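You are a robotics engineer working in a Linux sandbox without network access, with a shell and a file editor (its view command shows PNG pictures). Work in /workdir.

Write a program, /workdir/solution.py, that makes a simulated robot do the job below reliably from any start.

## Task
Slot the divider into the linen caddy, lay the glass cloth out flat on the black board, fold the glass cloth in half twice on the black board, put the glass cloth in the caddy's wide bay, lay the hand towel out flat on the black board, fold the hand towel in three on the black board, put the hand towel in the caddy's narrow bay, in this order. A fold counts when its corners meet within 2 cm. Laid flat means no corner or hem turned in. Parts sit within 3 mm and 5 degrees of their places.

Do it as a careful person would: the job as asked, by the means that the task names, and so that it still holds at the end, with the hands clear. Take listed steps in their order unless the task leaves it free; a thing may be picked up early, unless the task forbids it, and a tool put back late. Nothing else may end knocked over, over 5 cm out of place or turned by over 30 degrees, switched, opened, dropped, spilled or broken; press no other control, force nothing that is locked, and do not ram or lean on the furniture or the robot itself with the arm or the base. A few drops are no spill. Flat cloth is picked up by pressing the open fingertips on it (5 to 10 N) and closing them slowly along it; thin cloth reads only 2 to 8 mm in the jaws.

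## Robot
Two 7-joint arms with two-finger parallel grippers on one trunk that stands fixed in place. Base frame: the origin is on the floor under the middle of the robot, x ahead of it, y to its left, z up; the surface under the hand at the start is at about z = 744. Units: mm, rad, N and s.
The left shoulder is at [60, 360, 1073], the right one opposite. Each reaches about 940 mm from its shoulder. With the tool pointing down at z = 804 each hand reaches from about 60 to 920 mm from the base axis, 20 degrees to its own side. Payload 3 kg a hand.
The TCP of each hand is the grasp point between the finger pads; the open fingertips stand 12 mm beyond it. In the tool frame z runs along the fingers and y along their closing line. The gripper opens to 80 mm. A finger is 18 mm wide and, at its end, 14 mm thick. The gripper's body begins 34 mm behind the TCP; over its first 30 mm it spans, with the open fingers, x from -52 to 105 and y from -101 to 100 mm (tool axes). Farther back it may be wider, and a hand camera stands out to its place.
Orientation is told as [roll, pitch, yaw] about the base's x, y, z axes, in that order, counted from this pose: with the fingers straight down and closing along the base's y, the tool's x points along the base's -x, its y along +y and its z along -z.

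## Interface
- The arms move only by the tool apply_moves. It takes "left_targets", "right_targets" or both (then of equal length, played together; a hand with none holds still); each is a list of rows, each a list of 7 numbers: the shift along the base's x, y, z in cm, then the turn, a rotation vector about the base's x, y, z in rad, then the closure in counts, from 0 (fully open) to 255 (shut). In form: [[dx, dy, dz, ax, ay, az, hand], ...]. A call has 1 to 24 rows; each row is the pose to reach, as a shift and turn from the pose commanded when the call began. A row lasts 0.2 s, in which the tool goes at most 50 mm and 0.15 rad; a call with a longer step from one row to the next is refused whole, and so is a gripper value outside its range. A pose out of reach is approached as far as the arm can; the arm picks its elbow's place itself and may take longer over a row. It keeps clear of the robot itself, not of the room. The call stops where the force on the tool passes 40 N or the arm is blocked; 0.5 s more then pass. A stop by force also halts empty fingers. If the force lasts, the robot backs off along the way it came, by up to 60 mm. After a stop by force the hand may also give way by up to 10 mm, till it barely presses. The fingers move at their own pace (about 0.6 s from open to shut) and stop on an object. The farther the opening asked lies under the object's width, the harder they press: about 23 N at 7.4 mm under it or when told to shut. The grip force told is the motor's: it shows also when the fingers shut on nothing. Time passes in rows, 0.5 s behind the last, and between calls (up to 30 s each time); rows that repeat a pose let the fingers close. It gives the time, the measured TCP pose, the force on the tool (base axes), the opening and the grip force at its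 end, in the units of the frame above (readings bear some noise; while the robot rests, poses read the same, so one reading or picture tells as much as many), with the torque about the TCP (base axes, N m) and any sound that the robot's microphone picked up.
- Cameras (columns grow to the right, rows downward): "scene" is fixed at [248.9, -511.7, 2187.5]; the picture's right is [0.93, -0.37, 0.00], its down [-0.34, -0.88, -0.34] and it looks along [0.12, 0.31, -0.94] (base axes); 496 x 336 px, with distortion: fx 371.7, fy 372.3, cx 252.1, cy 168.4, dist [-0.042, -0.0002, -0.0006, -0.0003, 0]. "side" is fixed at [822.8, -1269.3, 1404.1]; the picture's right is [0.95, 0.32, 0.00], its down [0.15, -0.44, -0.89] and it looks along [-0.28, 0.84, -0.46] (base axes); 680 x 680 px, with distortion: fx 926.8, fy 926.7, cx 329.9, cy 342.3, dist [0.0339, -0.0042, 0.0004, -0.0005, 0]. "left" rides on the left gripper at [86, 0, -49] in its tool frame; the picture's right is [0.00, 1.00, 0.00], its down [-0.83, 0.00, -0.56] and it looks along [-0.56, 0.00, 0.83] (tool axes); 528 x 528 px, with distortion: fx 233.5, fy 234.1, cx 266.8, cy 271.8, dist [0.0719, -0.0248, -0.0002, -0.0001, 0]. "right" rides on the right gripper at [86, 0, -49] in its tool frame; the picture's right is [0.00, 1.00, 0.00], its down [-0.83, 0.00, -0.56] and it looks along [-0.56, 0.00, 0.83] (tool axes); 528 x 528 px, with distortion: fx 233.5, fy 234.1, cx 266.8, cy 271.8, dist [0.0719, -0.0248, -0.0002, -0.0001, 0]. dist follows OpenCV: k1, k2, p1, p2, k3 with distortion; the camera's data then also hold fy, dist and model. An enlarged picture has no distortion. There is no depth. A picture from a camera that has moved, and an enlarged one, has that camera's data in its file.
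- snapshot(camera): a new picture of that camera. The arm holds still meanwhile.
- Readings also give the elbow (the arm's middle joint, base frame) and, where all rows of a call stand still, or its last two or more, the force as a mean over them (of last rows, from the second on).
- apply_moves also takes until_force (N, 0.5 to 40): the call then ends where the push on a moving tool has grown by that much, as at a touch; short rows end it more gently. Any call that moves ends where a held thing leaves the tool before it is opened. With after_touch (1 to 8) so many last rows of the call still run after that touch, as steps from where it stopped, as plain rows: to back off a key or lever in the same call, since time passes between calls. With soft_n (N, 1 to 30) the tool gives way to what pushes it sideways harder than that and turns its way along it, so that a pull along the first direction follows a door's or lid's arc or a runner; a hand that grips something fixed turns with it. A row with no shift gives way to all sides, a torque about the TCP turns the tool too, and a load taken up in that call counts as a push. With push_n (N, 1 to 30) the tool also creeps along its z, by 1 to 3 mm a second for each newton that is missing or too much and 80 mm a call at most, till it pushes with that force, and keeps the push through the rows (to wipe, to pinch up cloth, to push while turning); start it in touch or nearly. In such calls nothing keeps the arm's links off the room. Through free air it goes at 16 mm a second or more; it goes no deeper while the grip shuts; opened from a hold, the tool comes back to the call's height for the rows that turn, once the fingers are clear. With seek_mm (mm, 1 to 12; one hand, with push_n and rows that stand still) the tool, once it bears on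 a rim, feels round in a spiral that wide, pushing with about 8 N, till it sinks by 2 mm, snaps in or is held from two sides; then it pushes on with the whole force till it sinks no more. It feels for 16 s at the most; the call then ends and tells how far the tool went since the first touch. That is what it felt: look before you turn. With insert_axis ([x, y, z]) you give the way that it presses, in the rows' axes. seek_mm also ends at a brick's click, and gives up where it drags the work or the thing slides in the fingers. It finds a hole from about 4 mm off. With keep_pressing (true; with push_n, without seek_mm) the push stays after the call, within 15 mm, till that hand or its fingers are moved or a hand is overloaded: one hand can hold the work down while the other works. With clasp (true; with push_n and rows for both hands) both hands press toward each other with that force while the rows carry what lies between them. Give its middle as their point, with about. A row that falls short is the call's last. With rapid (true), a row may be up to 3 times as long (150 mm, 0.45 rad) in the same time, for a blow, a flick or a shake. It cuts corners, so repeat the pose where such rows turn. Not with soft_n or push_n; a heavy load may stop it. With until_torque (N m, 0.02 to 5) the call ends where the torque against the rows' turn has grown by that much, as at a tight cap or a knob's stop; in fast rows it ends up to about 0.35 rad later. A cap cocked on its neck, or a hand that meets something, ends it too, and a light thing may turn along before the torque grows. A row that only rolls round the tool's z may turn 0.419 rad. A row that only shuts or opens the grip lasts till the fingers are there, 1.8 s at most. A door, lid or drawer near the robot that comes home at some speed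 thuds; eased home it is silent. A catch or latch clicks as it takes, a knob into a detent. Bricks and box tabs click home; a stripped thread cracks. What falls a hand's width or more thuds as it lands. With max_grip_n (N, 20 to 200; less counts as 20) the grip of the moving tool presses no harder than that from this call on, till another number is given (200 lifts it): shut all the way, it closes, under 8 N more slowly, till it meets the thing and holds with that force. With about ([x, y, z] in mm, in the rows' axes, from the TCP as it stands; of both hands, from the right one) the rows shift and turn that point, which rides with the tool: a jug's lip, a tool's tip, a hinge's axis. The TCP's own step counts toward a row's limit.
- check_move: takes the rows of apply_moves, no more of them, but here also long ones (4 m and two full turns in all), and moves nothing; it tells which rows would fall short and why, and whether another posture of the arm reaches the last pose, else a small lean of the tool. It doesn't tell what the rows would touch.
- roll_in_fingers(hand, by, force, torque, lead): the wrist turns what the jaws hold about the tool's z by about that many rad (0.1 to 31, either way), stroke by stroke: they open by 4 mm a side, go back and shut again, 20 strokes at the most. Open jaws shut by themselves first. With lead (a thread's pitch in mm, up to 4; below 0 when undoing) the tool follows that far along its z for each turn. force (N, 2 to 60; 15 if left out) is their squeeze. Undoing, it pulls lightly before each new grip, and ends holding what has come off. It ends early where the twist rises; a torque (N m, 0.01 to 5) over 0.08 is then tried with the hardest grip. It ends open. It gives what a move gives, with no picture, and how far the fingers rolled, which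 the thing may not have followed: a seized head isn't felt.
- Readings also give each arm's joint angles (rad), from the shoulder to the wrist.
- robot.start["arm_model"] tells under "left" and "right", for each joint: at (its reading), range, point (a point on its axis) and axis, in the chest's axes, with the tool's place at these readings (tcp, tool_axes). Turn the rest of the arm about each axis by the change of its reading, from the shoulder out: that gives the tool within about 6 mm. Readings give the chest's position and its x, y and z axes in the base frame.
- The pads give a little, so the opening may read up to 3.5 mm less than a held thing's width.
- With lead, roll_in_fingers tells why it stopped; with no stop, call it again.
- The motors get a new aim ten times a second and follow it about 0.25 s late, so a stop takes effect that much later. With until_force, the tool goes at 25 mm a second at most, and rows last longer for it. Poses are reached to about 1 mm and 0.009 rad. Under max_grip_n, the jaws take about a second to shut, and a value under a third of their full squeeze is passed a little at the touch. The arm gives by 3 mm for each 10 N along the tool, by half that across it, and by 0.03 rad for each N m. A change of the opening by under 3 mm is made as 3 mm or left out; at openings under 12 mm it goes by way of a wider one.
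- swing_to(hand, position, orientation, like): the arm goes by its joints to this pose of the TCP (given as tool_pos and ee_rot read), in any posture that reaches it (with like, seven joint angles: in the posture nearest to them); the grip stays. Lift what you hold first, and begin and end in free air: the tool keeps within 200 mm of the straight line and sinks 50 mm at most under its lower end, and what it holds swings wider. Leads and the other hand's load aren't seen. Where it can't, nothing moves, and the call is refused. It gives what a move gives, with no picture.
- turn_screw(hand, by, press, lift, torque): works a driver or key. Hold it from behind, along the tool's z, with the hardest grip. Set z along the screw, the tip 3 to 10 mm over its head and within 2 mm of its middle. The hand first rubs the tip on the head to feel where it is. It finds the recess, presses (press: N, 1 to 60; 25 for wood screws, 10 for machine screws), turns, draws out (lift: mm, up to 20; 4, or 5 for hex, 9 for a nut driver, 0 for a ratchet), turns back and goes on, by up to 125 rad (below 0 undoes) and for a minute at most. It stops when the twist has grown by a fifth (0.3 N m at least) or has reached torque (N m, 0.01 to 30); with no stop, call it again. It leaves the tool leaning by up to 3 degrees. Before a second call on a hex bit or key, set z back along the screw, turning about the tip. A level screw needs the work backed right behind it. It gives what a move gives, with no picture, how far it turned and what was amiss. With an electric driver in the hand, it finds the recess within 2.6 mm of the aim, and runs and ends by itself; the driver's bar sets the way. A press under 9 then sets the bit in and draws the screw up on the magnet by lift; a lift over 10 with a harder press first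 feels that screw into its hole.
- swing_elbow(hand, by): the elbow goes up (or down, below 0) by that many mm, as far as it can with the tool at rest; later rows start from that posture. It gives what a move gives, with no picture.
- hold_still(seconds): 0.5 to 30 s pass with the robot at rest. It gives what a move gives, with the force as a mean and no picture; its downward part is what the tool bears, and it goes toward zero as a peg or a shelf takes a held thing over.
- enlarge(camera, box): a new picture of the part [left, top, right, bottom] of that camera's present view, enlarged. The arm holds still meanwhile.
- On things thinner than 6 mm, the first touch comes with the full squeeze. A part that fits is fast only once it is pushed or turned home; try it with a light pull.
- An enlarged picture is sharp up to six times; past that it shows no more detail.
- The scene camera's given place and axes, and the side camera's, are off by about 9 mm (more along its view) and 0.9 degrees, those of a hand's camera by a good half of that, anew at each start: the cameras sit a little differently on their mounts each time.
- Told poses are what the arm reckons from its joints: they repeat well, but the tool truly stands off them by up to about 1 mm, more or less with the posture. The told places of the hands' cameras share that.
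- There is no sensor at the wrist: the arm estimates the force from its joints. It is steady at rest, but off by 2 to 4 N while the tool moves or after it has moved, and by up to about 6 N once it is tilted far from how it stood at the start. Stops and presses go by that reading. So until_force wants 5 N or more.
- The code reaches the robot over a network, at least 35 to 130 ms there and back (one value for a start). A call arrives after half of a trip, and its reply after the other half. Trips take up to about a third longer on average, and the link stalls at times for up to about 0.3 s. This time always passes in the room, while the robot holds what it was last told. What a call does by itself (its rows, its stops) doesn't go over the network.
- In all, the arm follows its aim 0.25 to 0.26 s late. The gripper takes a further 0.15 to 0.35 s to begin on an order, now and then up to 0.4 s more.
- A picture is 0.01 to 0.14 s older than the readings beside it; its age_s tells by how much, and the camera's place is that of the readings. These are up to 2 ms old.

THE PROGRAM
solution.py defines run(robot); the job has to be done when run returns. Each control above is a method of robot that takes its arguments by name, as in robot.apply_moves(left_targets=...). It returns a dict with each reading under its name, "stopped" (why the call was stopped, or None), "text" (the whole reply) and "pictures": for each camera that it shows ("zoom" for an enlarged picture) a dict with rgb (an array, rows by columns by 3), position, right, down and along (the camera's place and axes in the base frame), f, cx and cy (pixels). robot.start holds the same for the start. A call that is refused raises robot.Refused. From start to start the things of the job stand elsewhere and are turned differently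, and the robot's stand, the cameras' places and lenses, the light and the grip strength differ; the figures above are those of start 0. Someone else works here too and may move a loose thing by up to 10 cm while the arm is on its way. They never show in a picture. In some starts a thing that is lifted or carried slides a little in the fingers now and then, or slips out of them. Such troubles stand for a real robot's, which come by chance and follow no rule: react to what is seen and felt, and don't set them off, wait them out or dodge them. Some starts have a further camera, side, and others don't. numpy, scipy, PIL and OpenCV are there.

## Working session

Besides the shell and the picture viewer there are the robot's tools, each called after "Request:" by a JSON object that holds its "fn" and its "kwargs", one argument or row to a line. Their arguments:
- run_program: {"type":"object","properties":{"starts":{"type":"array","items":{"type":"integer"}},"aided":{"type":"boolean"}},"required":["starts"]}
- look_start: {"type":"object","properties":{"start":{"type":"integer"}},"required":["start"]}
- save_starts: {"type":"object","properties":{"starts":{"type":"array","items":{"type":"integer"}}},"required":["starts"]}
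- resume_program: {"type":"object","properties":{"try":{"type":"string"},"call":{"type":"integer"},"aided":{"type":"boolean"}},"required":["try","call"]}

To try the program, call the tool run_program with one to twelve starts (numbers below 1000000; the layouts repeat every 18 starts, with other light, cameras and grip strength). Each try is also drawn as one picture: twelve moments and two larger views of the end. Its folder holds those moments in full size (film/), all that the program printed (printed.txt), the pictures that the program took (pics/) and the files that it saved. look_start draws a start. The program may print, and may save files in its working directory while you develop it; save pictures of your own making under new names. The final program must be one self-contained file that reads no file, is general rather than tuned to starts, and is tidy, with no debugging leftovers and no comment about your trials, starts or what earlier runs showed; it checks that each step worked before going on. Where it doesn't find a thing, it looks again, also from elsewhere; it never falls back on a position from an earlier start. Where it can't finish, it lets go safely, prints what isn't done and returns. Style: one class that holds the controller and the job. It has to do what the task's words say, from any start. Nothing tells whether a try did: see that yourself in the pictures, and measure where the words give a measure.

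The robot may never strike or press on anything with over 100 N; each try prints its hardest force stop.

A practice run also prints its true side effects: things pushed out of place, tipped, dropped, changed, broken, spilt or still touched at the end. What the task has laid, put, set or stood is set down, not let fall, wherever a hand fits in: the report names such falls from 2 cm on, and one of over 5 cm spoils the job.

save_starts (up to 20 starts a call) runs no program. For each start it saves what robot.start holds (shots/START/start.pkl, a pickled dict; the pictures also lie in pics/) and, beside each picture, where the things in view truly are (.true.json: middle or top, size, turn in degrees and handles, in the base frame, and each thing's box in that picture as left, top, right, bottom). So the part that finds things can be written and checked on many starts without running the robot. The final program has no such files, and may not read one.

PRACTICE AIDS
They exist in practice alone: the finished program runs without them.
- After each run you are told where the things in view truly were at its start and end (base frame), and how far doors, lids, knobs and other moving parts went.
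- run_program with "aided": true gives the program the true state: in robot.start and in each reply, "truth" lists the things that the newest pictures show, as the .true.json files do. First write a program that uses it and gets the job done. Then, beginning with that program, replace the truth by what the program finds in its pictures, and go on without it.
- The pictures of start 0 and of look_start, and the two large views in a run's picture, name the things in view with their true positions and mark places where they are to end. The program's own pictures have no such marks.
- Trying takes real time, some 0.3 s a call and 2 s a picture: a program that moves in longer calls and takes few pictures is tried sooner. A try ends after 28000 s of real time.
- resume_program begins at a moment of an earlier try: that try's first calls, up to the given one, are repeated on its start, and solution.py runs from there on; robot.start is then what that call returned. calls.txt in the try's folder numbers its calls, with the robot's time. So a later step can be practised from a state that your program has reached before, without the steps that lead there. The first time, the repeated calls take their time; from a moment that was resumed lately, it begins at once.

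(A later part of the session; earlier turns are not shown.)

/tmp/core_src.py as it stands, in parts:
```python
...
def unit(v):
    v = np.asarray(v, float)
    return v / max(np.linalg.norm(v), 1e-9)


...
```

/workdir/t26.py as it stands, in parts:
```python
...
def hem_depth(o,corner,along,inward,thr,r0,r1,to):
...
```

```bash
cd /workdir && cat src/f_spread.py
```

```text
    # ------------------------------------------------------------------ spreading

    def room(self, xy, overhang=25.0):
        """How far points are from the caddy, the other cloth and from hanging too far over the table's edge."""
        gaps = [overhang - self.table.outside(xy), self.caddy.outside(xy)]
        return np.min(gaps + [self.heap.outside(xy) - 30] if self.heap else gaps, axis=0)

    def strain(self, hand, xy):
        """How far points on the table lie outside the ring in which a hand works upright."""
        span = np.linalg.norm(xy - self.shoulder[hand][:2], axis=-1)
        return np.maximum(span - 760, 0) + np.maximum(305 - span, 0)

    def pair_strain(self, left, right):
        """The same for both hands at once, and how far each is in the way of the other's arm."""
        total = 0.0
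        for hand, own, other in (("left", left, right), ("right", right, left)):
            arm = own - self.shoulder[hand][:2]
            wrist = own - 220 * arm / np.linalg.norm(arm, axis=-1, keepdims=True)
            total += self.strain(hand, own) + 0.5 * np.maximum(190 - np.linalg.norm(other - wrist, axis=-1), 0)
        return total

    def plan_place(self, depth, width, final):
        """Where to lay a sheet: its first side leads away from the robot, and each hand reaches its two corners.

        A final place has to be on the board; at any other, one of the sheet's ends should suit both hands.
        """
        ticks = np.linspace(-1, 1, 41) * (100 if final else 200)
        middles = self.board.world(np.stack(np.meshgrid(ticks, ticks), -1).reshape(-1, 1, 2))
        best = None
        for turned in np.arange(-14, 17) * 0.05:
            sheet = Frame(np.zeros(2), self.board.yaw + turned, np.array([depth, width]))
            corners = middles + sheet.corners()
            grips = middles + sheet._replace(size=sheet.size - (16, 2 * HEM_INSET)).corners()
            sides = np.roll(corners, 1, axis=1) - corners
            rim = np.concatenate([corners + share * sides for share in np.arange(4) / 4], axis=1)
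            overhang = self.board.outside(corners)
            room = np.concatenate([self.room(rim), self.room(corners[:, ::3] - 60 * sheet.axes[0], np.inf) + 30], axis=1)
            strain = np.concatenate([self.strain("right", grips[:, :2]), self.strain("left", grips[:, 2:])], axis=1)
            cost = ((strain ** 2).sum(axis=1) / 80 + 0.3 * np.maximum(60 - room, 0).max(axis=1)
                    + 0.03 * np.linalg.norm(middles[:, 0] - self.board.middle, axis=1))
            if final:
                cost += (0.02 * np.maximum(overhang + 35, 0) ** 2 + 10 * np.maximum(overhang + 18, 0)).sum(axis=1)
                cost += 3 * np.maximum(np.abs(self.board.local(corners[:, ::3])[..., 1]) - 175, 0).sum(axis=1)
                cost += 30 * abs(turned - 0.05)
            else:
                cost += 0.002 * (np.maximum(overhang + 25, 0) ** 2).sum(axis=1) + 2 * np.maximum(50 - room, 0).sum(axis=1)
                cost += np.min([self.pair_strain(grips[:, a], grips[:, a ^ 1]) for a in range(4)], axis=0) + 8 * abs(turned)
            if best is None or cost.min() < best[0]:
                best = cost.min(), sheet._replace(middle=middles[np.argmin(cost), 0])
        return best[1]

    def plan_trail(self, hand, length):
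        """Where one hand starts and ends drawing the cloth out, so that each end comes to lie by one hand."""
        ticks = np.arange(-300, 301, 20.0)
        middles = self.board.world(np.stack(np.meshgrid(ticks, ticks), -1).reshape(-1, 1, 2))
        best = None
        for turned in np.arange(0, 8) * 0.1:
            way = SIDE[hand] * normal_of(heading(self.board.yaw + turned))
            line = middles + np.linspace(-length / 2, length / 2, 7)[:, None] * way
            start = line[:, 0] - 70 * way
            cost = (self.strain(hand, line[:, -1]) + self.strain(OTHER[hand], line[:, 0])
                    + 3 * np.maximum(np.linalg.norm(start - self.shoulder[hand][:2], axis=1) - 840, 0)
                    + np.maximum(150 - self.room(line), 0).sum(axis=1) / 2 + np.maximum(50 - self.room(start), 0)
                    + 0.2 * np.linalg.norm(middles[:, 0] - self.board.middle, axis=1) + 20 * turned)
            k = np.argmin(cost)
            if best is None or cost[k] < best[0]:
                best = cost[k], start[k], line[k, -1]
        return best[1:]

    def set_down(self, hands, away=(0.0, 0.0)):
        """Let go; what still hangs from the hands is first taken over the board and lowered onto it."""
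        if any(self.holds(h) and self.tcp(h)[2] > BOARD_Z + 80 for h in hands):
            shift = at_height(self.board.middle - np.mean([self.tcp(h)[:2] for h in hands], axis=0), 0.0)
            self.move([{h: Pose(self.tcp(h) + shift) for h in hands},
                       {h: Pose(at_height(self.tcp(h) + shift, RIM_Z - 10)) for h in hands}], 35.0)
        self.let_go(hands, away)

    def trail(self, cloth, hand):
        """Lift the cloth by the tip that a hand holds and draw it out, so that a corner trails; returns where to."""
        length = np.hypot(cloth.long, cloth.short) - 20
        start, end = self.plan_trail(hand, length)
        top, pose = BOARD_Z + length + 20, self.pose(hand)
        twist = np.clip(pose.yaw - self.bearing(hand, pose.at), -1.2, 1.2)
        points = [at_height(0.8 * pose.at[:2] + 0.2 * start, top - 100), at_height(start, top), at_height(start, top - 40),
                  at_height(end + 0.15 * (start - end), BOARD_Z + 70), at_height(end, BOARD_Z + 22)]
        self.move([{hand: Pose(at, self.bearing(hand, at) + twist)} for at in points], 42.0)
        self.set_down([hand], 15 * unit(end - start))
        return end + unit(start - end) * length / 2

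    def shake_out(self, cloth, outline):
        """Pinch up the top layer of a cloth that is folded or in the caddy and draw it out; returns where to."""
        ring, frame = outline.points.astype(np.float32), Frame.around(outline.points)
        spots = sorted(frame.world(list(product(np.linspace(-0.4, 0.4, 9), repeat=2)) * frame.size),
                       key=lambda xy: -cv2.pointPolygonTest(ring, xy.tolist(), True))
        for spot, closing in product(spots, self.caddy.axes):
            hand, nip = self.hand_for(spot), Nip(spot, closing, 64.0)
            caged = any(self.bay(kind).outside(nip.fingers()).max() < -16 for kind in (GLASS_CLOTH, HAND_TOWEL))
            options = list(self.pinch_stances({hand: nip}, 12.0 if caged else 4.0))
            if options and (caged or self.caddy.outside(nip.fingers()).min() > 16):
                nips, poses = {hand: nip}, min(options, key=lambda option: option[0] + 0.05 * abs(option[1][hand].yaw))[1]
                if self.travel(self.over(nips, poses, 90)) or not self.pinch(nips, poses, 8.0 + 25 * caged, 160 * UP):
                    break
                return self.trail(cloth, hand)
        return None

    def clear_heap(self):
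        """Slide the waiting cloth to the left if it lies on the board; True if so."""
        overlap = self.board.size[1] / 2 - self.board.local(self.heap.world(self.heap.size / 2 * ROUND))[:, 1].min()
        if overlap > 25:
            start = self.heap._replace(yaw=self.bearing("left", self.heap.middle))
            self.slide(start, start._replace(middle=start.middle + (overlap + 90) * self.board.axes[1]), 12.0)
        return overlap > 25

    def plan_single(self, cloth, outline, tips):
        """How one hand best takes the tip that is likeliest a corner: the tip, its nip and the pose."""
        options = [((0.4 + tip.square + 0.5 * (tip.angle < 1.3) + 0.003 * np.linalg.norm(tip.at - outline.middle))
                    * np.exp(-0.3 * tip.misses - 0.25 * cost - 0.03 * abs(poses[hand].yaw - self.bearing(hand, tip.at))
                             - 0.002 * self.strain(hand, self.board.middle) - 0.7 * count_near(self.held, tip.at)),
                    [tip], {hand: nip}, poses)
                   for tip in tips for nip in self.nips(cloth, outline, tip) for hand in HANDS
                   for cost, poses in self.pinch_stances({hand: nip}, cloth.layer)]
        if not options:
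            raise Trouble("no part of the %s can be pinched" % cloth.name)
        return max(options, key=lambda option: option[0])[1:]

    def held_stance(self, points, yaws):
        """A stance for hands that hold cloth, with yaws as near to the wanted ones as the wrists allow."""
        twists = {h: SIDE[h] * (yaws[h] - self.bearing(h, points[h])) for h in points}
        excess = {h: twist - np.clip(twist, YAW_RANGE[0] + 0.05, YAW_RANGE[1] - 0.05) for h, twist in twists.items()}
        return self.stance(points, {h: yaws[h] - SIDE[h] * excess[h] for h in points})

    def plan_hang(self, cloth, poses, stretch, place, flips):
        """The stages from two pinches up till the cloth hangs free, those that lay it on a place, and their cost.

        It is laid along the place's first side, and dragged a little as it touches, which turns its lowest hem out.
        """
        first = {h: fingertips(poses[h])[:2] for h in HANDS}
        centre, across = (first["left"] + first["right"]) / 2, first["left"] - first["right"]
        swing = wrap(wrap(place.yaw, np.pi) + np.pi / 2 - angle_of(across))
        drop, end = place.size[0] - HEM_LIP, place.size[0] / 2 - HEM_LIP + HEM_FOOT * (not flips)
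        low = (HEM_FOOT if flips else 4) + 0.7 * cloth.layer

        def stage(middle, z, share=1.0):
            half = (np.linalg.norm(across) + share * stretch) / 2 * heading(angle_of(across) + share * swing)
            return self.held_stance({h: at_height(middle + SIDE[h] * half, BOARD_Z + z) for h in HANDS},
                                    {h: poses[h].yaw + share * swing for h in HANDS})

        for drag in (100.0, 75.0, 50.0, 30.0, 10.0):
            touch = end - drop - drag - 10
            start = place.world([(touch - 25, side * place.size[1] / 2) for side in (1, -1)])
            if (start[:, 0].min() > NEAREST_X and self.table.local(start)[:, 0].max() < self.table.size[0] / 2 - 88
                    and all(np.linalg.norm(xy - self.shoulder[h][:2]) > 240 for h, xy in product(HANDS, start))
                    and stage(start.mean(axis=0), drop + 30) and stage(place.world((touch, 0)), drop)):
                break
        up = [stage(centre + share * (start.mean(axis=0) - centre), rise * (drop + 30), share)
              for share, rise in ((0.0, 0.25), (0.15, 0.65), (0.4, 0.9), (0.7, 1.0), (1.0, 1.0))]
        down = [stage(place.world((x, 0)), z)
                for x, z in ((touch, drop), (touch + 45 + drag, drop - 45), (end - 40, low + 28), (end, low))]
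        if not all(up + down) or min(self.caddy.outside(fingertips(last[h])) for h in HANDS for last in down[2:]) < 24:
            return None, None, np.inf
        down[-1] = {h: pose._replace(at=pose.at + 12 * np.linalg.norm(pose.lean) * UP) for h, pose in down[-1].items()}
        wrung = max(abs(poses[h].yaw + swing - last[h].yaw) for h in HANDS for last in down)
        return up, down, 1.5 * wrung + 0.3 * abs(swing) + (100 - drag) / 200

    def plan_pair(self, cloth, outline, tips, length, place):
        """How to hang the cloth by two tips that are at most a length apart, and lay it on a place; or None."""
        choices = []
        for left, right in (tips, tips[::-1]):
            across = unit(left.at - right.at)
            if abs(wrap(angle_of(across) - np.pi / 2)) < 2.0:
                choices += [({"left": a, "right": b}, across) for a in self.nips(cloth, outline, left, -across)
                            for b in self.nips(cloth, outline, right, across)]
        slack = np.clip(length - np.linalg.norm(tips[0].at - tips[1].at), 0, 15)
        best, oblong = None, outline.is_oblong(cloth)
        for nips, across in sorted(choices, key=lambda choice: sum(nip.cost for nip in choice[0].values())):
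            if best and sum(nip.cost for nip in nips.values()) > best.cost - 0.3:
                break
            gathered = sum(0.3 * nip.opening * abs(nip.closing @ across) for nip in nips.values())
            ahead = (outline.middle - tips[0].at) @ normal_of(across) < 0
            lays = [(place, ahead or not oblong)] + [(place.facing(place.yaw + np.pi), False)] * int(ahead and oblong)
            for (cost, poses), (lay, flips) in product(self.pinch_stances(nips, cloth.layer), lays):
                cost += 0.8 * (flips and oblong) + max(60 - self.arm_gap(poses), 0) / 40
                if best is None or cost < best.cost:
                    up, down, awkward = self.plan_hang(cloth, poses, slack - gathered, lay, flips)
                    if up and (best is None or cost + awkward < best.cost):
                        best = Hang(cost + awkward, tips, nips, poses, up, down, lay, flips)
        return best

    def hang_out(self, cloth, plan):
        """Lift the cloth by what the two hands hold and lay it down; returns where it is then."""
        self.move(plan.up)
        if all(map(self.holds, HANDS)):
            self.dbg("taut")
            self.move(plan.down, 34.0)
        holding = [h for h in HANDS if self.holds(h)]
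        if len(holding) == 1 and self.tcp(holding[0])[2] > TRAVEL_Z:
            self.move([{OTHER[holding[0]]: self.rest_pose(OTHER[holding[0]])}])
            return self.trail(cloth, holding[0])
        way, again = plan.place.axes[0], min(count_near(self.held, tip.at) for tip in plan.tips)
        self.held = list(plan.place.corners()[1:3]) * (1 + again)
        where = (self.tcp("left") + self.tcp("right"))[:2] / 2 - 0.45 * plan.place.size[0] * way
        self.log("laid", plan.place, [(self.width(h), np.linalg.norm(self.pose(h).lean)) for h in HANDS])
        if self.tcp("left")[2] > RIM_Z or not plan.flips:
            self.set_down(HANDS)
        elif all(abs(self.axes(h)[:2, 1] @ way) > 0.7 for h in HANDS):
            self.lay_hem(way)
        else:
            self.move([self.shifted(HANDS, at_height(10 * way, -10))])
            self.set_down(HANDS, 12 * way)
        if len(holding) == 2 and plan.place.size[0] == cloth.long and all(nip.dip for nip in plan.nips.values()):
            self.dbg("let go", pic=self.picture("scene").size)
            self.smooth(plan.place, cloth.layer)
        return where if holding else None

    def flatness(self, cloth, outline):
        """A spread cloth's corners, how much is missing of each, and how far its shape is off: below 1 if it lies flat."""
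        corners, blunt = outline.corners(self.board.yaw)
        blunt, sides = np.maximum(blunt, outline.corners(self.board.yaw, 110)[1]), side_lengths(corners)
        errors = sides - np.roll([cloth.long, cloth.short] * 2, int(sides[0] < sides[1]))
        self.log("flat?", errors, skew_of(corners), blunt, outline.strays(corners), outline.area / cloth.long / cloth.short, self.board.outside(outline.points).max())
        return corners, blunt, max(-errors.min() / 10, errors.max() / 16, skew_of(corners) / 20, blunt.max() / 8.5,
                                   outline.strays(corners) / 12, (1 - outline.area / (cloth.long * cloth.short)) / 0.04)

    def stroke_corners(self, cloth, corners, blunt):
        """Stroke out those corners of a sheet that have curled up."""
        for k in np.flatnonzero(blunt > CURLED):
            way = unit(unit(corners[k] - corners[k - 1]) + unit(corners[k] - corners[k - 3]))
            self.stroke({min(HANDS, key=lambda h: self.strain(h, corners[k] - 30 * way)): (corners[k], way)}, cloth.layer, 64.0)
            self.dbg("ironed", at=corners[k], blunt=blunt[k], pic=self.picture("scene").size)

    def likely_hems(self, cloth, outline, tips):
        """Pairs of tips that a whole, uncovered hem seems to join: (likelihood, the two tips, the hem's length)."""
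        oblong = outline.is_oblong(cloth)

        def corner_like(tip):
            least = 0.6 if tip.angle < 1.4 else 0.35 if tip.angle < 1.8 else 0.25 if oblong else 0.08
            return (least + (1 - least) * tip.square) * np.exp(-0.3 * tip.misses)

        for one, two in combinations(tips, 2):
            for length in (cloth.short, cloth.long):
                error = np.linalg.norm(one.at - two.at) - length
                leeway = 20 if error > 0 else 14 + 24 * (2 - one.square - two.square)
                odds = corner_like(one) * corner_like(two) * np.exp(-(error / leeway) ** 2)
                if odds > 0.02:
                    shown = trace_edge(outline.view, one.at, two.at, BOARD_Z + cloth.layer, 8)[1]
                    odds *= np.exp(-np.sum(~shown) / 6)
                    if odds > (0.02 if oblong else 0.035):
                        yield odds, (one, two), length

    def pairs_to_hang(self, cloth, outline, tips, stalled, trailed):
        """The likely hems, those last held and the long ones less so; of a cloth just drawn out, also its two ends."""
        stale, lengthy = (0.35, 0.15) if outline.is_oblong(cloth) else (0.5, 0.5)
        if not stalled:
            for odds, pair, length in self.likely_hems(cloth, outline, tips):
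                held = sum(count_near(self.held, tip.at) for tip in pair)
                yield odds * lengthy ** (length == cloth.long) * stale ** held, pair, length
        if trailed:
            ends = sorted(combinations(tips, 2),
                          key=lambda pair: -np.linalg.norm(pair[0].at - pair[1].at) - 25 * (pair[0].square + pair[1].square))
            for odds, pair in zip((0.2, 0.12), ends):
                yield odds, pair, np.hypot(cloth.long, cloth.short)

    def best_hang(self, cloth, outline, pairs):
        """The most promising way to hang the cloth, of pairs as likely_hems gives them; or None."""
        places, best = {}, (0.0, None)
        for odds, tips, length in sorted(pairs, key=lambda pair: -pair[0]):
            if odds > best[0]:
                if length not in places:
                    final = length == cloth.short
                    places[length] = self.plan_place(cloth.long if final else cloth.short, min(length, cloth.long + 50), final)
                plan = self.plan_pair(cloth, outline, tips, length, places[length])
                self.log("option", odds, [t.at for t in tips], length, plan and plan.cost)
                if plan and odds * np.exp(-0.15 * plan.cost) > best[0]:
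                    best = odds * np.exp(-0.15 * plan.cost), plan
        return best[1]

    def spread(self, cloth, near=None):
        """Lay a cloth out flat on the board, where it can be folded; returns its outline and the first fold.

        A heap is drawn out by one tip and then stretched between its two ends, which bares a hem. Hung by the
        corners of a bare hem, the cloth falls open; the last time, that is a short hem.
        """
        shunned, trailed, stroked, most_open, stalled, leeway = [], False, False, 0.0, 0, 1.0
        for attempt in takewhile(lambda _: self.state["time_s"] < TIME_LIMIT, range(24)):
            outline = self.find_cloth(cloth, near)
            if self.heap and attempt % 3 == 0 and self.clear_heap():
                continue
            tips = [tip._replace(misses=count_near(shunned, tip.at)) for tip in outline.tips(outline.is_oblong(cloth))
                    if self.caddy.outside(tip.at) > 15]
            if not tips or self.caddy.outside(outline.middle) < 0 or attempt < 3 and outline.is_doubled(cloth):
                self.dbg("look", outline=outline.points, tips=[], cloth=cloth.name)
                self.held, near, trailed, most_open = [], self.shake_out(cloth, outline), False, 0.0
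                continue
            self.dbg("look", outline=outline.points, tips=[(t.at, unit(t.edges[0] + t.edges[1]), t.square) for t in tips], cloth=cloth.name)
            corners, blunt, flaw = self.flatness(cloth, outline)
            if flaw < 2.6 and self.board.outside(outline.points).max() < 3:
                if blunt.max() > CURLED and not stroked:
                    self.stroke_corners(cloth, corners, blunt)
                    near, stroked = outline.middle, True
                    continue
                plan = flaw < leeway and self.plan_fold(cloth, np.roll(corners, np.argmax(side_lengths(corners)), axis=0), 2)
                self.log("first fold", flaw, plan and plan.cost)
                if plan and plan.cost < 9:
                    return outline, plan
                leeway = min(leeway + 0.15, 1.6)
            share, stroked, self.missed = outline.area / (cloth.long * cloth.short), False, []
            stalled = 0 if share > min(1.05 * most_open, 0.8) else stalled + 1
            most_open = max(most_open, share)
            hang = self.best_hang(cloth, outline, self.pairs_to_hang(cloth, outline, tips, stalled > 1, trailed))
            tried, nips, poses = hang[1:4] if hang else self.plan_single(cloth, outline, tips)
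            self.dbg("pair", nips={h: tuple(n) for h, n in nips.items()})
            if self.travel(self.over(nips, poses, 70)) or not self.pinch(nips, poses, 4.0 if share > 0.7 else 9.0,
                                                                         (30 if hang else 100) * UP):
                shunned, near = shunned + [tip.at for tip in tried], outline.middle
            elif hang:
                shunned, near, trailed = [], self.hang_out(cloth, hang), False
            else:
                shunned, self.held, near, trailed, most_open = [], [], self.trail(cloth, *nips), True, 0.0
        raise Trouble("the %s would not lie flat" % cloth.name)
```

```bash
cd /workdir && cat src/e_pinch.py; cat pc.py; sed -n 1,60p ua.py; sed -n 1,45p src/c_motion.py
```

```text
    # ------------------------------------------------------------------ pinching cloth

    def surface(self, nip):
        """The height of what lies under the higher of the two fingers."""
        return self.level(nip.fingers(), 9.0)

    def nips(self, cloth, outline, tip, toward=(0.0, 0.0)):
        """The ways to pinch a tip of the cloth; toward is where the other hand will hold it."""
        inward = unit(tip.edges[0] + tip.edges[1])
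        nips = []
        if tip.square > 0.4:
            for along, across in (tip.edges, tip.edges[::-1]):
                nip = Nip.at_edge(tip.at + (HEM_INSET + tip.blunt) * along, across, cloth.bite + 5 * tip.misses, cloth.layer)
                nips.append(nip._replace(cost=0.7 * tip.misses))
        for skew in (0.0, 0.4, -0.4, 0.8, -0.8):
            closing = heading(angle_of(inward) + np.pi / 2 + skew)
            cost = 0.5 * abs(skew) + 2.0 * (tip.square > 0.4)
            for depth in (32.0, 24.0):
                low, high = outline.span(tip.at + depth * inward, closing)
                if high - low < 68:
                    at = tip.at + depth * inward + (low + high) / 2 * closing
                    nips.append(Nip(at, closing, min(high - low + 24, 80.0), 0.0, cost + 0.5 * tip.misses, True))
                    break
            if high - low > 50:
                nips.append(Nip(tip.at + 36 * inward, closing, 54.0, 0.0, cost + 0.3))
        for nip in nips:
            crowded = self.heap is not None and self.heap.outside(nip.fingers()).min() < 25
            stepped = self.board.outside(nip.fingers()).prod() < 0
            if self.caddy.outside(nip.fingers()).min() > 16:
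                yield nip._replace(cost=nip.cost + 8.0 * crowded + 1.2 * stepped + 0.7 * (nip.closing @ toward) ** 2)

    def pinch_stances(self, nips, thickness):
        """Every set of poses in which the hands can make these nips, each with how awkward it is."""
        points = {h: at_height(nip.at, self.surface(nip) + thickness) for h, nip in nips.items()}
        dips = {h: lean_toward(nip.dip * nip.closing) for h, nip in nips.items()}
        for yaws in product(*(self.yaws(h, nip.at, angle_of(nip.closing) - np.pi / 2) for h, nip in nips.items())):
            poses = self.stance(points, dict(zip(nips, yaws)), dips)
            if poses:
                yield sum(nips[h].cost + 2 * np.linalg.norm(poses[h].lean - dips[h]) for h in nips), poses

    def holds(self, hand):
        return self.opening[hand] == 0 and self.width(hand) > 0.45

    @staticmethod
    def over(nips, poses, height):
        """The poses with the open fingertips a height over their nips."""
        return {h: p._replace(at=p.at + (height + 9 * np.linalg.norm(p.lean)) * UP, opening=nips[h].opening)
                for h, p in poses.items()}

    def bear(self, hands, rows=3):
        """Let the fingertips sink till they press on something."""
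        for _ in range(5):
            if min(map(self.push, hands)) > 4.5 and min(self.sunk[h] for h in hands) > 0:
                return
            self.apply({h: self.in_place(h, [self.opening[h]] * rows) for h in hands}, push_n=PINCH_PUSH)

    def press(self, nips, poses, slack):
        """Press the open fingertips down, from slack mm over the poses on.

        False if the hands haven't got there; two hands then keep farther apart the next time.
        """
        if self.move([self.over(nips, poses, slack + 12), self.over(nips, poses, slack)], 30.0) == "fell short":
            self.arm_room += 12.0 * (len(poses) > 1)
            self.log("PRESS FELL SHORT", self.arm_room, self.state["text"][:200])
            self.move([self.shifted(poses, 100 * UP)])
            return False
        self.bear(poses, int(4 + slack / 3))
        return True

    def skimming_tilts(self, nips):
        """Feel how thick the hems are; returns by how much each hand must dip for its finger behind to skim the board."""
        def dip(hand):
            return self.axes(hand)[2, 1] * np.sign(self.axes(hand)[:2, 1] @ nips[hand].closing)

        def level(hand, ahead):
            return fingertips(self.pose(hand))[2] + ahead * dip(hand)

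        floors = {h: level(h, -nip.opening / 2 - FINGER) for h, nip in nips.items() if nip.dip}
        if floors:
            self.apply({h: self.in_place(h, [nips[h].opening] * 3, lean_toward((0.2 * nips[h].dip - dip(h)) * nips[h].closing))
                        for h in floors}, push_n=PINCH_PUSH)
            self.bear(floors)
        steps = {h: level(h, nips[h].opening / 2) - floor for h, floor in floors.items()}
        self.log("felt", {h: (round(floors[h] - self.surface(nips[h]), 1), round(steps[h], 1)) for h in steps})
        return {h: (step - SKIM[nips[h].stacked]) / (nips[h].opening + FINGER) - dip(h) for h, step in steps.items()}

    def pinch(self, nips, poses, slack, lift):
        """Press the open fingertips down, close them along the cloth and lift.

        Fingers that stand on the bare board are eased off it, as they would jam.
        Returns whether every hand holds; if not, all have let go again.
        """
        if not self.press(nips, poses, slack):
            return False
        tilts = self.skimming_tilts(nips)
        eased = {h: [(self.tcp(h) + 1.2 * UP, self.axes(h), gap) for gap in [nip.opening] * 2 + [0.0] * 2]
                 for h, nip in nips.items() if nip.astride}
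        if eased:
            self.apply(eased)
        pressed = {h: self.in_place(h, [nip.opening] * 2 + [0.0] * 2, lean_toward(tilts.get(h, 0.0) * nip.closing))
                   for h, nip in nips.items() if not nip.astride}
        if pressed:
            self.apply(pressed, push_n=PINCH_PUSH)
        if max(map(self.width, poses)) > 20:
            self.grip(poses, [0.0])
        self.log("pinched", [(h, nips[h].dip > 0, fingertips(self.pose(h))[2] - self.surface(nips[h]), self.width(h), self.state[h + "_finger_force"], self.force(h)[2]) for h in poses])
        stopped = self.move([self.shifted(poses, lift)])
        self.log("lifted", [self.width(h) for h in poses])
        if not stopped and all(map(self.holds, poses)):
            return True
        self.put_back(nips, poses)
        return False

    def put_back(self, nips, poses):
        """Lower whatever has been pinched up to where it lay, and let go."""
        if any(map(self.holds, poses)):
            shifts = {h: at_height(-4 * nip.closing * (nip.dip > 0), 5) for h, nip in nips.items()}
            self.move([{h: p._replace(at=p.at + shifts[h]) for h, p in poses.items()}], 24.0)
        self.let_go(poses)

    def shifted(self, hands, shift):
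        """The stage in which hands have moved on by a shift without turning."""
        return {h: self.uncramped(h, self.pose(h)._replace(at=self.tcp(h) + shift)) for h in hands}

    def let_go(self, hands, away=(0.0, 0.0), opening=60.0):
        """Open the fingers and draw them off the cloth; a leaning hand rises as they part."""
        rise = max(abs(self.axes(h)[2, 1]) for h in hands) * opening / 2
        if rise > 3:
            self.grip(hands, [max(map(self.width, hands)) + 14])
            self.move([self.shifted(hands, at_height(0.5 * np.asarray(away), rise))])
        self.grip(hands, [opening])
        self.move([self.shifted(hands, at_height(away, height)) for height in (28, 110)])

    def lay_hem(self, way):
        """Let go of a hem that stands upright under both hands, and stroke it over forward.

        A leaning hand is raised so that its lower finger keeps off the board.
        """
        def stage(ahead, down):
            poses = self.stance({h: fingertips(pose) + at_height(ahead * way, -down) for h, pose in start.items()},
                                {h: pose.yaw for h, pose in start.items()}) or self.shifted(HANDS, 0.0)
            return {h: p._replace(at=p.at + abs(tool_axes(p.yaw, p.lean)[2, 1]) * opening / 2 * UP) for h, p in poses.items()}

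        start, opening = {h: self.pose(h) for h in HANDS}, 19.0
        self.move([stage(12.0, 4.0)], 12.0)
        self.grip(HANDS, [opening])
        self.move([stage(33.0, 12.0)], 12.0)
        self.move([self.shifted(HANDS, height * UP) for height in (28, 110)])

    def stroke(self, ends, thickness, run=56.0):
        """Pin the cloth with one finger and stroke it out with the other, for each hand along a way to a place on its edge."""
        nips = {h: Nip(at - run * way, way, 80.0 - STROKE, 0.02 + 0.005 * thickness) for h, (at, way) in ends.items()}
        poses = min((poses for _, poses in self.pinch_stances(nips, thickness)), default=None,
                    key=lambda poses: sum(abs(poses[h].yaw - self.pose(h).yaw) for h in poses))
        if poses and not self.travel(self.over(nips, poses, 60)) and self.press(nips, poses, 2.0):
            self.log("pinned", [(fingertips(self.pose(h))[2] - BOARD_Z, self.force(h)) for h in nips])
            rows = {h: self.in_place(h, np.minimum(np.linspace(80 - STROKE, 100, 10)[1:], 80)) for h in nips}
            self.apply({h: [(at + at_height((gap - nip.opening) / 2 * nip.closing, 0.0), axes, gap)
                            for at, axes, gap in rows[h]] for h, nip in nips.items()}, push_n=PINCH_PUSH)
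            self.move([self.shifted(nips, 120 * UP)])

    def smooth(self, sheet, thickness):
        """Stroke out the hem that lies ahead, near its two corners."""
        places = sheet.world([(sheet.size[0] / 2, side * (sheet.size[1] / 2 - 22)) for side in (1, -1)])
        places = sorted(places, key=lambda xy: xy @ (self.tcp("right") - self.tcp("left"))[:2])
        self.stroke({h: (at, sheet.axes[0]) for h, at in zip(HANDS, places)}, thickness)

    def slide(self, start, goal, thickness):
        """Press on a thing, the fingers along its second side, and slide it from one footprint to another."""
        swing, options = wrap(goal.yaw - start.yaw), []
        for hand in HANDS:
            nips = {hand: Nip(start.middle, start.axes[1], 70.0)}
            for cost, poses in self.pinch_stances(nips, thickness):
                end = self.stance({hand: at_height(goal.middle, fingertips(poses[hand])[2])},
                                  {hand: poses[hand].yaw + swing}, {hand: np.zeros(3)})
                if end:
                    cost += 2 * np.linalg.norm(end[hand].lean) + 0.05 * abs(end[hand].yaw)
                    options.append((cost, hand, nips, poses, end))
        if not options:
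            raise Trouble("what has to be slid lies out of reach")
        _, hand, nips, poses, end = min(options, key=lambda option: option[0])
        if not self.travel(self.over(nips, poses, 70)) and self.press(nips, poses, 7.0):
            sunk = (poses[hand].at - self.tcp(hand))[2] + self.sunk[hand]
            self.move([{hand: end[hand]._replace(at=end[hand].at - sunk * UP)}], 20.0, push_n=PINCH_PUSH - 1)
            self.log("slid", fingertips(self.pose(hand)), self.force(hand))
            self.move([self.shifted([hand], 100 * UP)])
from off import *
def packets(pat=('runs/099_*','runs/10[1-4]_*')):
    R=[]
    for run in sorted(sum((glob.glob(p) for p in pat),[])):
        fresh=False
        for d in dbgs(run):
            if d['tag']=='fold down': fresh=True
            if d['tag']=='measured' and d['layers']==4 and fresh and d.get('truth'):
                fresh=False
                try: v,p=vw(run,d['n'])
                except Exception: continue
                e=p['extra'];o=Outline.find(v,GLASS_CLOTH,Frame(*e['table']),Frame(*e['caddy']),4);C=np.array(d['truth']['own_corners'],float)
                fr=Frame.around(o.points);fr=fr.facing(fr.yaw+np.pi/2*np.argmin(fr.size));K=o.corners(fr.yaw)[0];size=folded_size(GLASS_CLOTH,4)
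                er=side_lengths(K).reshape(2,2)-size;rej=np.any(er<(-6,-11)) or np.any(er>(8,.065*size[1])) or max(skew_of(K),o.strays(K))>12
                k=np.argmin(np.linalg.norm(K-C[:,:2].mean(0),axis=1))
                R.append(dict(err=np.linalg.norm(C[:,None,:2]-C[:,:2],axis=2).max(),name=run[5:].replace('_start','/')+':%d'%d['n'],o=o,K=K,k=k,C=C,rej=rej))
    return sorted(R,key=lambda r:r['err'])
if __name__=='__main__':
    T=[]
    for r in packets():
        if r['rej']: continue
        K,k,o=r['K'],r['k'],r['o'];a,b=unit(K[k^1]-K[k]),unit(K[3-k]-K[k]);t=np.arange(-15,75,.4)
        g=K[k]+t[:,None,None]*a+t[:,None]*b;c=o.view.colours(g,o.z);m=np.percentile(c[...,1],85);im=np.clip((c[...,::-1]/m-.25)*290,0,255).astype(np.uint8).copy()
        for p in r['C']:
            q=np.linalg.solve(np.array([a,b]).T,p[:2]-K[k]);cv2.circle(im,tuple(((q+15)/.4)[::-1].astype(int).tolist()),2,(255,0,0),-1)
        cv2.putText(im,'%s e%.0f'%(r['name'],r['err']),(3,12),0,.42,(0,255,255),1);T.append(im)
    sheet(T,7)
from off import *
import json
def pics(run): return sorted((int(os.path.basename(f).split('_')[0]),os.path.basename(f)[:-4].split('_')[1],f) for f in glob.glob(run+'/pics/*.png'))
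def pic(f):
    d=json.load(open(f[:-3]+'json'));d['rgb']=np.ascontiguousarray(cv2.imread(f)[:,:,::-1]);return d
class Rb:
    def __init__(s,run):
        s.P=pics(run);s.start=dict(pickle.load(open('shots/0/start.pkl','rb')));s.start['pictures']={c:pic(f) for n,c,f in s.P if n==0};s.P=[p for p in s.P if p[0]];s.i=0
    def snapshot(s,camera):
        n,c,f=s.P[s.i];s.i+=1;assert c==camera,(c,camera,f);return {'pictures':{c:pic(f)}}
class J(LinenJob):
    def log(s,*a):pass
    def dbg(s,t,**k): s.last=k
    def travel(s,g):pass
    def at(s,n): s.robot.i=[p[0] for p in s.robot.P].index(n)
    def view(s,n):
        s.at(n);i=s.robot.i;n,c,f=s.robot.P[i]
        if c!='zoom': return s.picture(c)
        c=s.robot.P[i-1][1];return View(pic(f),s.mount[c],s.view(s.robot.P[i-1][0]).gain)
def ujob(run):
    j=J(Rb(run));c='/tmp/ctx_'+os.path.basename(run)+'.pkl'
    if os.path.exists(c):
        for k,v in pickle.load(open(c,'rb')).items(): setattr(j,k,Frame(*v) if isinstance(v,tuple) else v)
    else:
        j.find_workplace();j.slot=SLOT_OFFSET*slot_side(j.find_caddy(),j.caddy)
        pickle.dump({k:tuple(v) if isinstance(v,tuple) else v for k,v in vars(j).items() if k in('mount','board','caddy','table','slot','tint')},open(c,'wb'))
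    return j
if __name__=='__main__':
  for run in sorted(glob.glob('runs/%s_*'%sys.argv[1]))[int(sys.argv[2])::2]:
    j=ujob(run);P=j.robot.P;pend=None
    for i,(n,c,f) in enumerate(P):
        if c=='zoom':
            v=j.view(n);pend=None;h,w=v.rgb.shape[:2];m=v.rgb[h//3:2*h//3,w//3:2*w//3];cl=HAND_TOWEL if (cloth_likeness(m,HAND_TOWEL)>0).mean()>.3 else GLASS_CLOTH
            o=Outline.find(v,cl,j.table,j.caddy,2)
            if o is None or o.area<.85*Frame.around(o.points).size.prod() or j.caddy.outside(o.middle)<0: continue
            sh=o.area/cl.long/cl.short
            if sh>.74: continue
            L=2 if sh>.42 else cl.layers;o=Outline.find(v,cl,j.table,j.caddy,L);fr=Frame.around(o.points);fr=fr.facing(fr.yaw+np.pi/2*np.argmin(fr.size));j.find_cloth=lambda *a:o
            try: j.measure(cl,fr,L,True);r='ok'
            except Trouble: r='REJ'
            k=j.last
            if cl is GLASS_CLOTH or L==3: print(run[-3:],n,cl.name[0],L,r,k['errors'].round(),'skew %.0f strays %.0f'%(k['skew'],k['strays']),k['blunt'].round(),o.wrinkled(),flush=True)
            if L>2: pend=cl,n
        elif pend and c=='right' and P[i-1][1]=='right' and n-P[i-1][0]<=3 and n>pend[1]+16 and (i+1==len(P) or P[i+1][1]=='scene'):
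            j.at(P[i-1][0]);j.last={}
            try: j.check_stowed(pend[0],True);r='ok'
            except (Trouble,AssertionError,IndexError) as t: r='REJ'
            print(run[-3:],n,'   BAY',pend[0].name[0],r,{a:round(float(b),3) for a,b in j.last.items()},flush=True);pend=None

class LinenJob:
    """The controller and the job."""

    def __init__(self, robot):
        self.robot = robot
        self.state = robot.start
        chest = np.array(robot.start["chest position"])
        self.shoulder = {h: chest + robot.start["arm_model"][h]["point"][0] for h in HANDS}
        self.opening = {h: 80.0 for h in HANDS}
        self.sunk = {h: 0.0 for h in HANDS}
        self.mount = {h: np.zeros(6) for h in HANDS}
        self.tint = {}
        self.held, self.missed = [], []
        self.arm_room = ARM_GAP
        self.table = self.board = self.caddy = self.slot = self.heap = None

    # ------------------------------------------------------------------ arm geometry

    def tcp(self, hand):
        return np.array(self.state[hand + "_tool_pos"], float)

    def axes(self, hand):
        return Rotation.from_euler("xyz", self.state[hand + "_ee_rot"]).as_matrix() @ TOOL_DOWN

    def width(self, hand):
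        return float(self.state[hand + "_width"])

    def force(self, hand):
        return np.array(self.state[hand + "_force"], float)

    def push(self, hand):
        return -self.force(hand) @ self.axes(hand)[:, 2]

    def bearing(self, hand, at):
        return angle_of(np.asarray(at)[:2] - self.shoulder[hand][:2])

    def pose(self, hand):
        """The present pose, with the yaw counted within the wrist's range."""
        at, axes = self.tcp(hand), self.axes(hand)
        cross = np.cross(-UP, axes[:, 2])
        lean = unit(cross) * np.arctan2(np.linalg.norm(cross), -axes[2, 2])
        yaw = angle_of((turn(-lean) @ axes @ TOOL_DOWN)[:, 0])
        middle = self.bearing(hand, at) + SIDE[hand] * np.mean(YAW_RANGE)
        return Pose(at, middle + wrap(yaw - middle), self.opening[hand], lean)
```

```bash
cd /workdir && cat > t27.py <<'EOF'
exec(open('t26.py').read().split("KK=")[0])
KK={'144:775':3,'145:512':1,'146:399':1,'152:271':1,'152:1291':1,'154:223':3,'147:292':2,'155:232':1}
for r in R:
    K,o=r['K'],r['o'];out=[];k0=KK.get(r['name'],0) if r['k'] is None else r['k']
    for k in (k0,k0^1,3-k0,3-(k0^1)):
        a,b=unit(K[k^1]-K[k]),unit(K[3-k]-K[k])
        L,S=hem_depth(o,K[k],b,a,.007,20,44,16),hem_depth(o,K[k],a,b,.007,20,44,16)
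        out.append('| %3.0f (%2.0f %2.0f; %3d %3d)'%(np.hypot(L[0],S[0]),L[0],S[0],L[1],S[1]))
    print('%-12s'%r['name'],'e%2.0f'%r['err'],*out)
EOF
time python3 t27.py
```

```text
102/114:622  e 5 |   2 ( 2  0;  92  96) |   0 ( 0  0;  69  93) |   0 ( 0  0;  87  89) |   0 ( 0  0;  84  81)
104/112:320  e 6 |   0 ( 0  0;  58  76) |   0 ( 0  0;  68  92) |   0 ( 0  0;  42  67) |   0 ( 0  0;  73  87)
102/114:414  e 7 |   1 ( 1  0;  94  77) |   1 ( 0  1;  76  88) |   0 ( 0  0;  86  89) |   0 ( 0  0;  68  91)
103/140:442  e 7 |   4 ( 4  1;  29  72) |   1 ( 0  1;  66  63) |   0 ( 0  0;  68  83) |   0 ( 0  0;  75  72)
101/102:260  e 8 |   0 ( 0  0;  87  85) |   0 ( 0  0;  69  84) |   0 ( 0  0;  83  85) |   0 ( 0  0;  70  88)
104/142:278  e 9 |   0 ( 0  0;  64  73) |   1 ( 0  1;  71  68) |   0 ( 0  0;  76  78) |   0 ( 0  0;  75  83)
101/94:329   e 9 |   0 ( 0  0;  41  79) |   0 ( 0  0;  78  52) |   0 ( 0  0;  61  85) |   1 ( 0  1;  83  70)
102/124:352  e10 |   5 ( 5  0;  77  57) |   0 ( 0  0;  62  82) |   0 ( 0  0;  80  79) |   0 ( 0  0;  78  80)
102/108:498  e11 |  10 (10  0;  33  74) |   0 ( 0  0;  75  72) |   2 ( 2  0; 135  67) |   0 ( 0  0;  84  84)
102/122:198  e11 |   7 ( 7  0;  82  74) |   0 ( 0  0;  76  88) |   1 ( 1  0;  81  81) |   0 ( 0  0;  84  73)
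104/115:168  e11 |   6 ( 6  0;  34  87) |   0 ( 0  0;  85 105) |   0 ( 0  0;  57  90) |   0 ( 0  0;  87  95)
103/126:222  e13 |   4 ( 4  0;  89  89) |   0 ( 0  0;  81  90) |   0 ( 0  0;  92  87) |   0 ( 0  0;  87  81)
102/113:710  e13 |  11 ( 4 10;  84  10) |   0 ( 0  0;  73  88) |   7 ( 7  0;  83  82) |   1 ( 0  1;  70  84)
103/117:514  e14 |   7 ( 7  3;  25  12) |   0 ( 0  0;  76  65) |   0 ( 0  0;  54  60) |   0 ( 0  0;  72  46)
103/119:262  e15 |   8 ( 1  8;  77  11) |   0 ( 0  0;  76  68) |   2 ( 2  0;  78  70) |   0 ( 0  0;  75  78)
102/118:322  e15 |  12 (12  0;  77  12) |   0 ( 0  0;  65  66) |   1 ( 1  0;  78  90) |   0 ( 0  0;  80  79)
103/120:429  e15 |   8 ( 8  0;  31  72) |   0 ( 0  0;  86  90) |   1 ( 1  0;  23  81) |   0 ( 0  0;  87  83)
104/121:217  e16 |   0 ( 0  0;  62  61) |   0 ( 0  0;  80  88) |   0 ( 0  0;  67  87) |   0 ( 0  0;  72  75)
102/116:233  e17 |  17 (14 10;  15  10) |   2 ( 2  0;  63  66) |   1 ( 1  0;  85  80) |   0 ( 0  0;  77  86)
101/106:256  e17 |   7 ( 7  2;  37  97) |   0 ( 0  0;  91  91) |   0 ( 0  0;  77  92) |   0 ( 0  0;  89  70)
099/86:216   e17 |  15 (15  0;  23  64) |   0 ( 0  0;  76  48) |  15 (15  0;  32  63) |   1 ( 0  0;  73  78)
102/123:307  e17 |  14 (14  0;  81  81) |   1 ( 0  1;  57  76) |   1 ( 1  0;  80  80) |   0 ( 0  0;  80  82)
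102/109:256  e19 |   7 ( 7  0;  12  68) |   0 ( 0  0;  71  66) |   0 ( 0  0;  51  58) |   1 ( 0  1;  66  56)
101/105:575  e20 |   8 ( 6  6;  79   8) |   6 ( 0  6;  48   7) |   0 ( 0  0;  70  68) |   0 ( 0  0;  70  71)
104/136:342  e21 |   3 ( 3  0;  93  69) |   0 ( 0  0; 109 120) |   0 ( 0  0;  98  85) |   0 ( 0  0;  91 107)
102/113:377  e21 |  18 ( 3 17;  89  22) |   8 ( 0  8;  77  10) |   5 ( 1  5;  85  17) |   0 ( 0  0;  89  80)
103/136:250  e21 |  16 ( 1 16;  96  14) |   0 ( 0  0; 104 109) |   0 ( 0  0;  90  85) |   0 ( 0  0;  92 110)
102/112:248  e22 |  19 (19  0;  18  59) |   0 ( 0  0;  67  82) |   0 ( 0  0;  54  71) |   0 ( 0  0;  74  75)
103/115:702  e23 |   0 ( 0  0;  70  75) |   0 ( 0  0;  86 101) |   0 ( 0  0;  83 100) |   0 ( 0  0;  84  78)
104/122:342  e24 |   4 ( 4  0;  70  79) |   6 ( 0  6;  72   8) |   0 ( 0  0;  79  82) |   0 ( 0  0;  75  69)
102/121:236  e24 |  21 (21  0;  25  60) |   0 ( 0  0;  66  81) |   3 ( 3  0;  17  80) |   3 ( 2  2;  55  83)
101/101:449  e25 |  12 ( 6 11;  94  10) |   1 ( 0  1;  77  88) |   0 ( 0  0;  86  79) |   0 ( 0  0;  82  82)
103/141:302  e27 |  22 (22  0;  23   0) |   0 ( 0  0;  65  68) |   8 ( 0  8;  65  25) |   0 ( 0  0;  68  53)
101/104:384  e43 |  11 ( 0 11;  84  13) |   7 ( 0  7;  84   9) |   0 ( 0  0; 102  79) |   0 ( 0  0;  84  86)
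144:775      e-1 |   8 ( 8  0;  23  65) |   0 ( 0  0;  79  90) |   0 ( 0  0;  50  86) |   0 ( 0  0;  77  88)
145:512      e-1 |   6 ( 0  6;  77  13) |   0 ( 0  0;  83  89) |   0 ( 0  0;  66 102) |   0 ( 0  0;  85 108)
146:399      e-1 |   1 ( 0  1;  89  97) |   0 ( 0  0;  64  70) |   0 ( 0  0;  85  97) |   7 ( 7  0;  26  96)
146:584      e-1 |   0 ( 0  0;  52  91) |   0 ( 0  0;  89 102) |   0 ( 0  0; 124 112) |   0 ( 0  0;  87  95)
148:309      e-1 |   0 ( 0  0;  56  77) |   1 ( 0  1;  75  87) |   8 ( 8  0;  13  56) |   1 ( 1  0;  69  93)
149:292      e-1 |   1 ( 1  0; 113  94) |   0 ( 0  0;  82 102) |   1 ( 1  0; 134  82) |   0 ( 0  0;  79 119)
150:404      e-1 |   2 ( 2  0; 137  96) |   1 ( 0  1;  88  96) |   0 ( 0  0; 112  78) |   0 ( 0  0;  86 103)
151:252      e-1 |   1 ( 0  1;  87  94) |   9 ( 0  9;  85  14) |   0 ( 0  0;  70  80) |   0 ( 0  0;  85  88)
152:271      e-1 |   5 ( 5  0;  83  77) |   9 ( 0  9;  66  20) |   4 ( 4  0;  81  70) |   0 ( 0  0;  73  75)
152:1291     e-1 |  21 (21  0;  25  35) |  10 ( 0 10;  72  21) |   5 ( 5  0;  15  60) |   2 ( 0  2;  83  70)
154:223      e-1 |  16 (13 10;  72   8) |   0 ( 0  0;  68  75) |   1 ( 1  0;  85  73) |   0 ( 0  0;  64  82)
155:536      e-1 |   0 ( 0  0;  61  67) |   0 ( 0  0;  47  65) |   0 ( 0  0;  66  65) |   0 ( 0  0;  50  56)
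147:292      e-1 |   0 ( 0  0;  99  87) |   0 ( 0  0;  81 104) |   4 ( 4  0;  33  74) |   0 ( 0  0;  92  95)
155:232      e-1 |  15 (15  0;  14  70) |   3 ( 0  3;  60  55) |   0 ( 0  0;  50  62) |   0 ( 0  0;  68  54)
real	0m35.671s
user	0m35.155s
sys	0m0.763s
```

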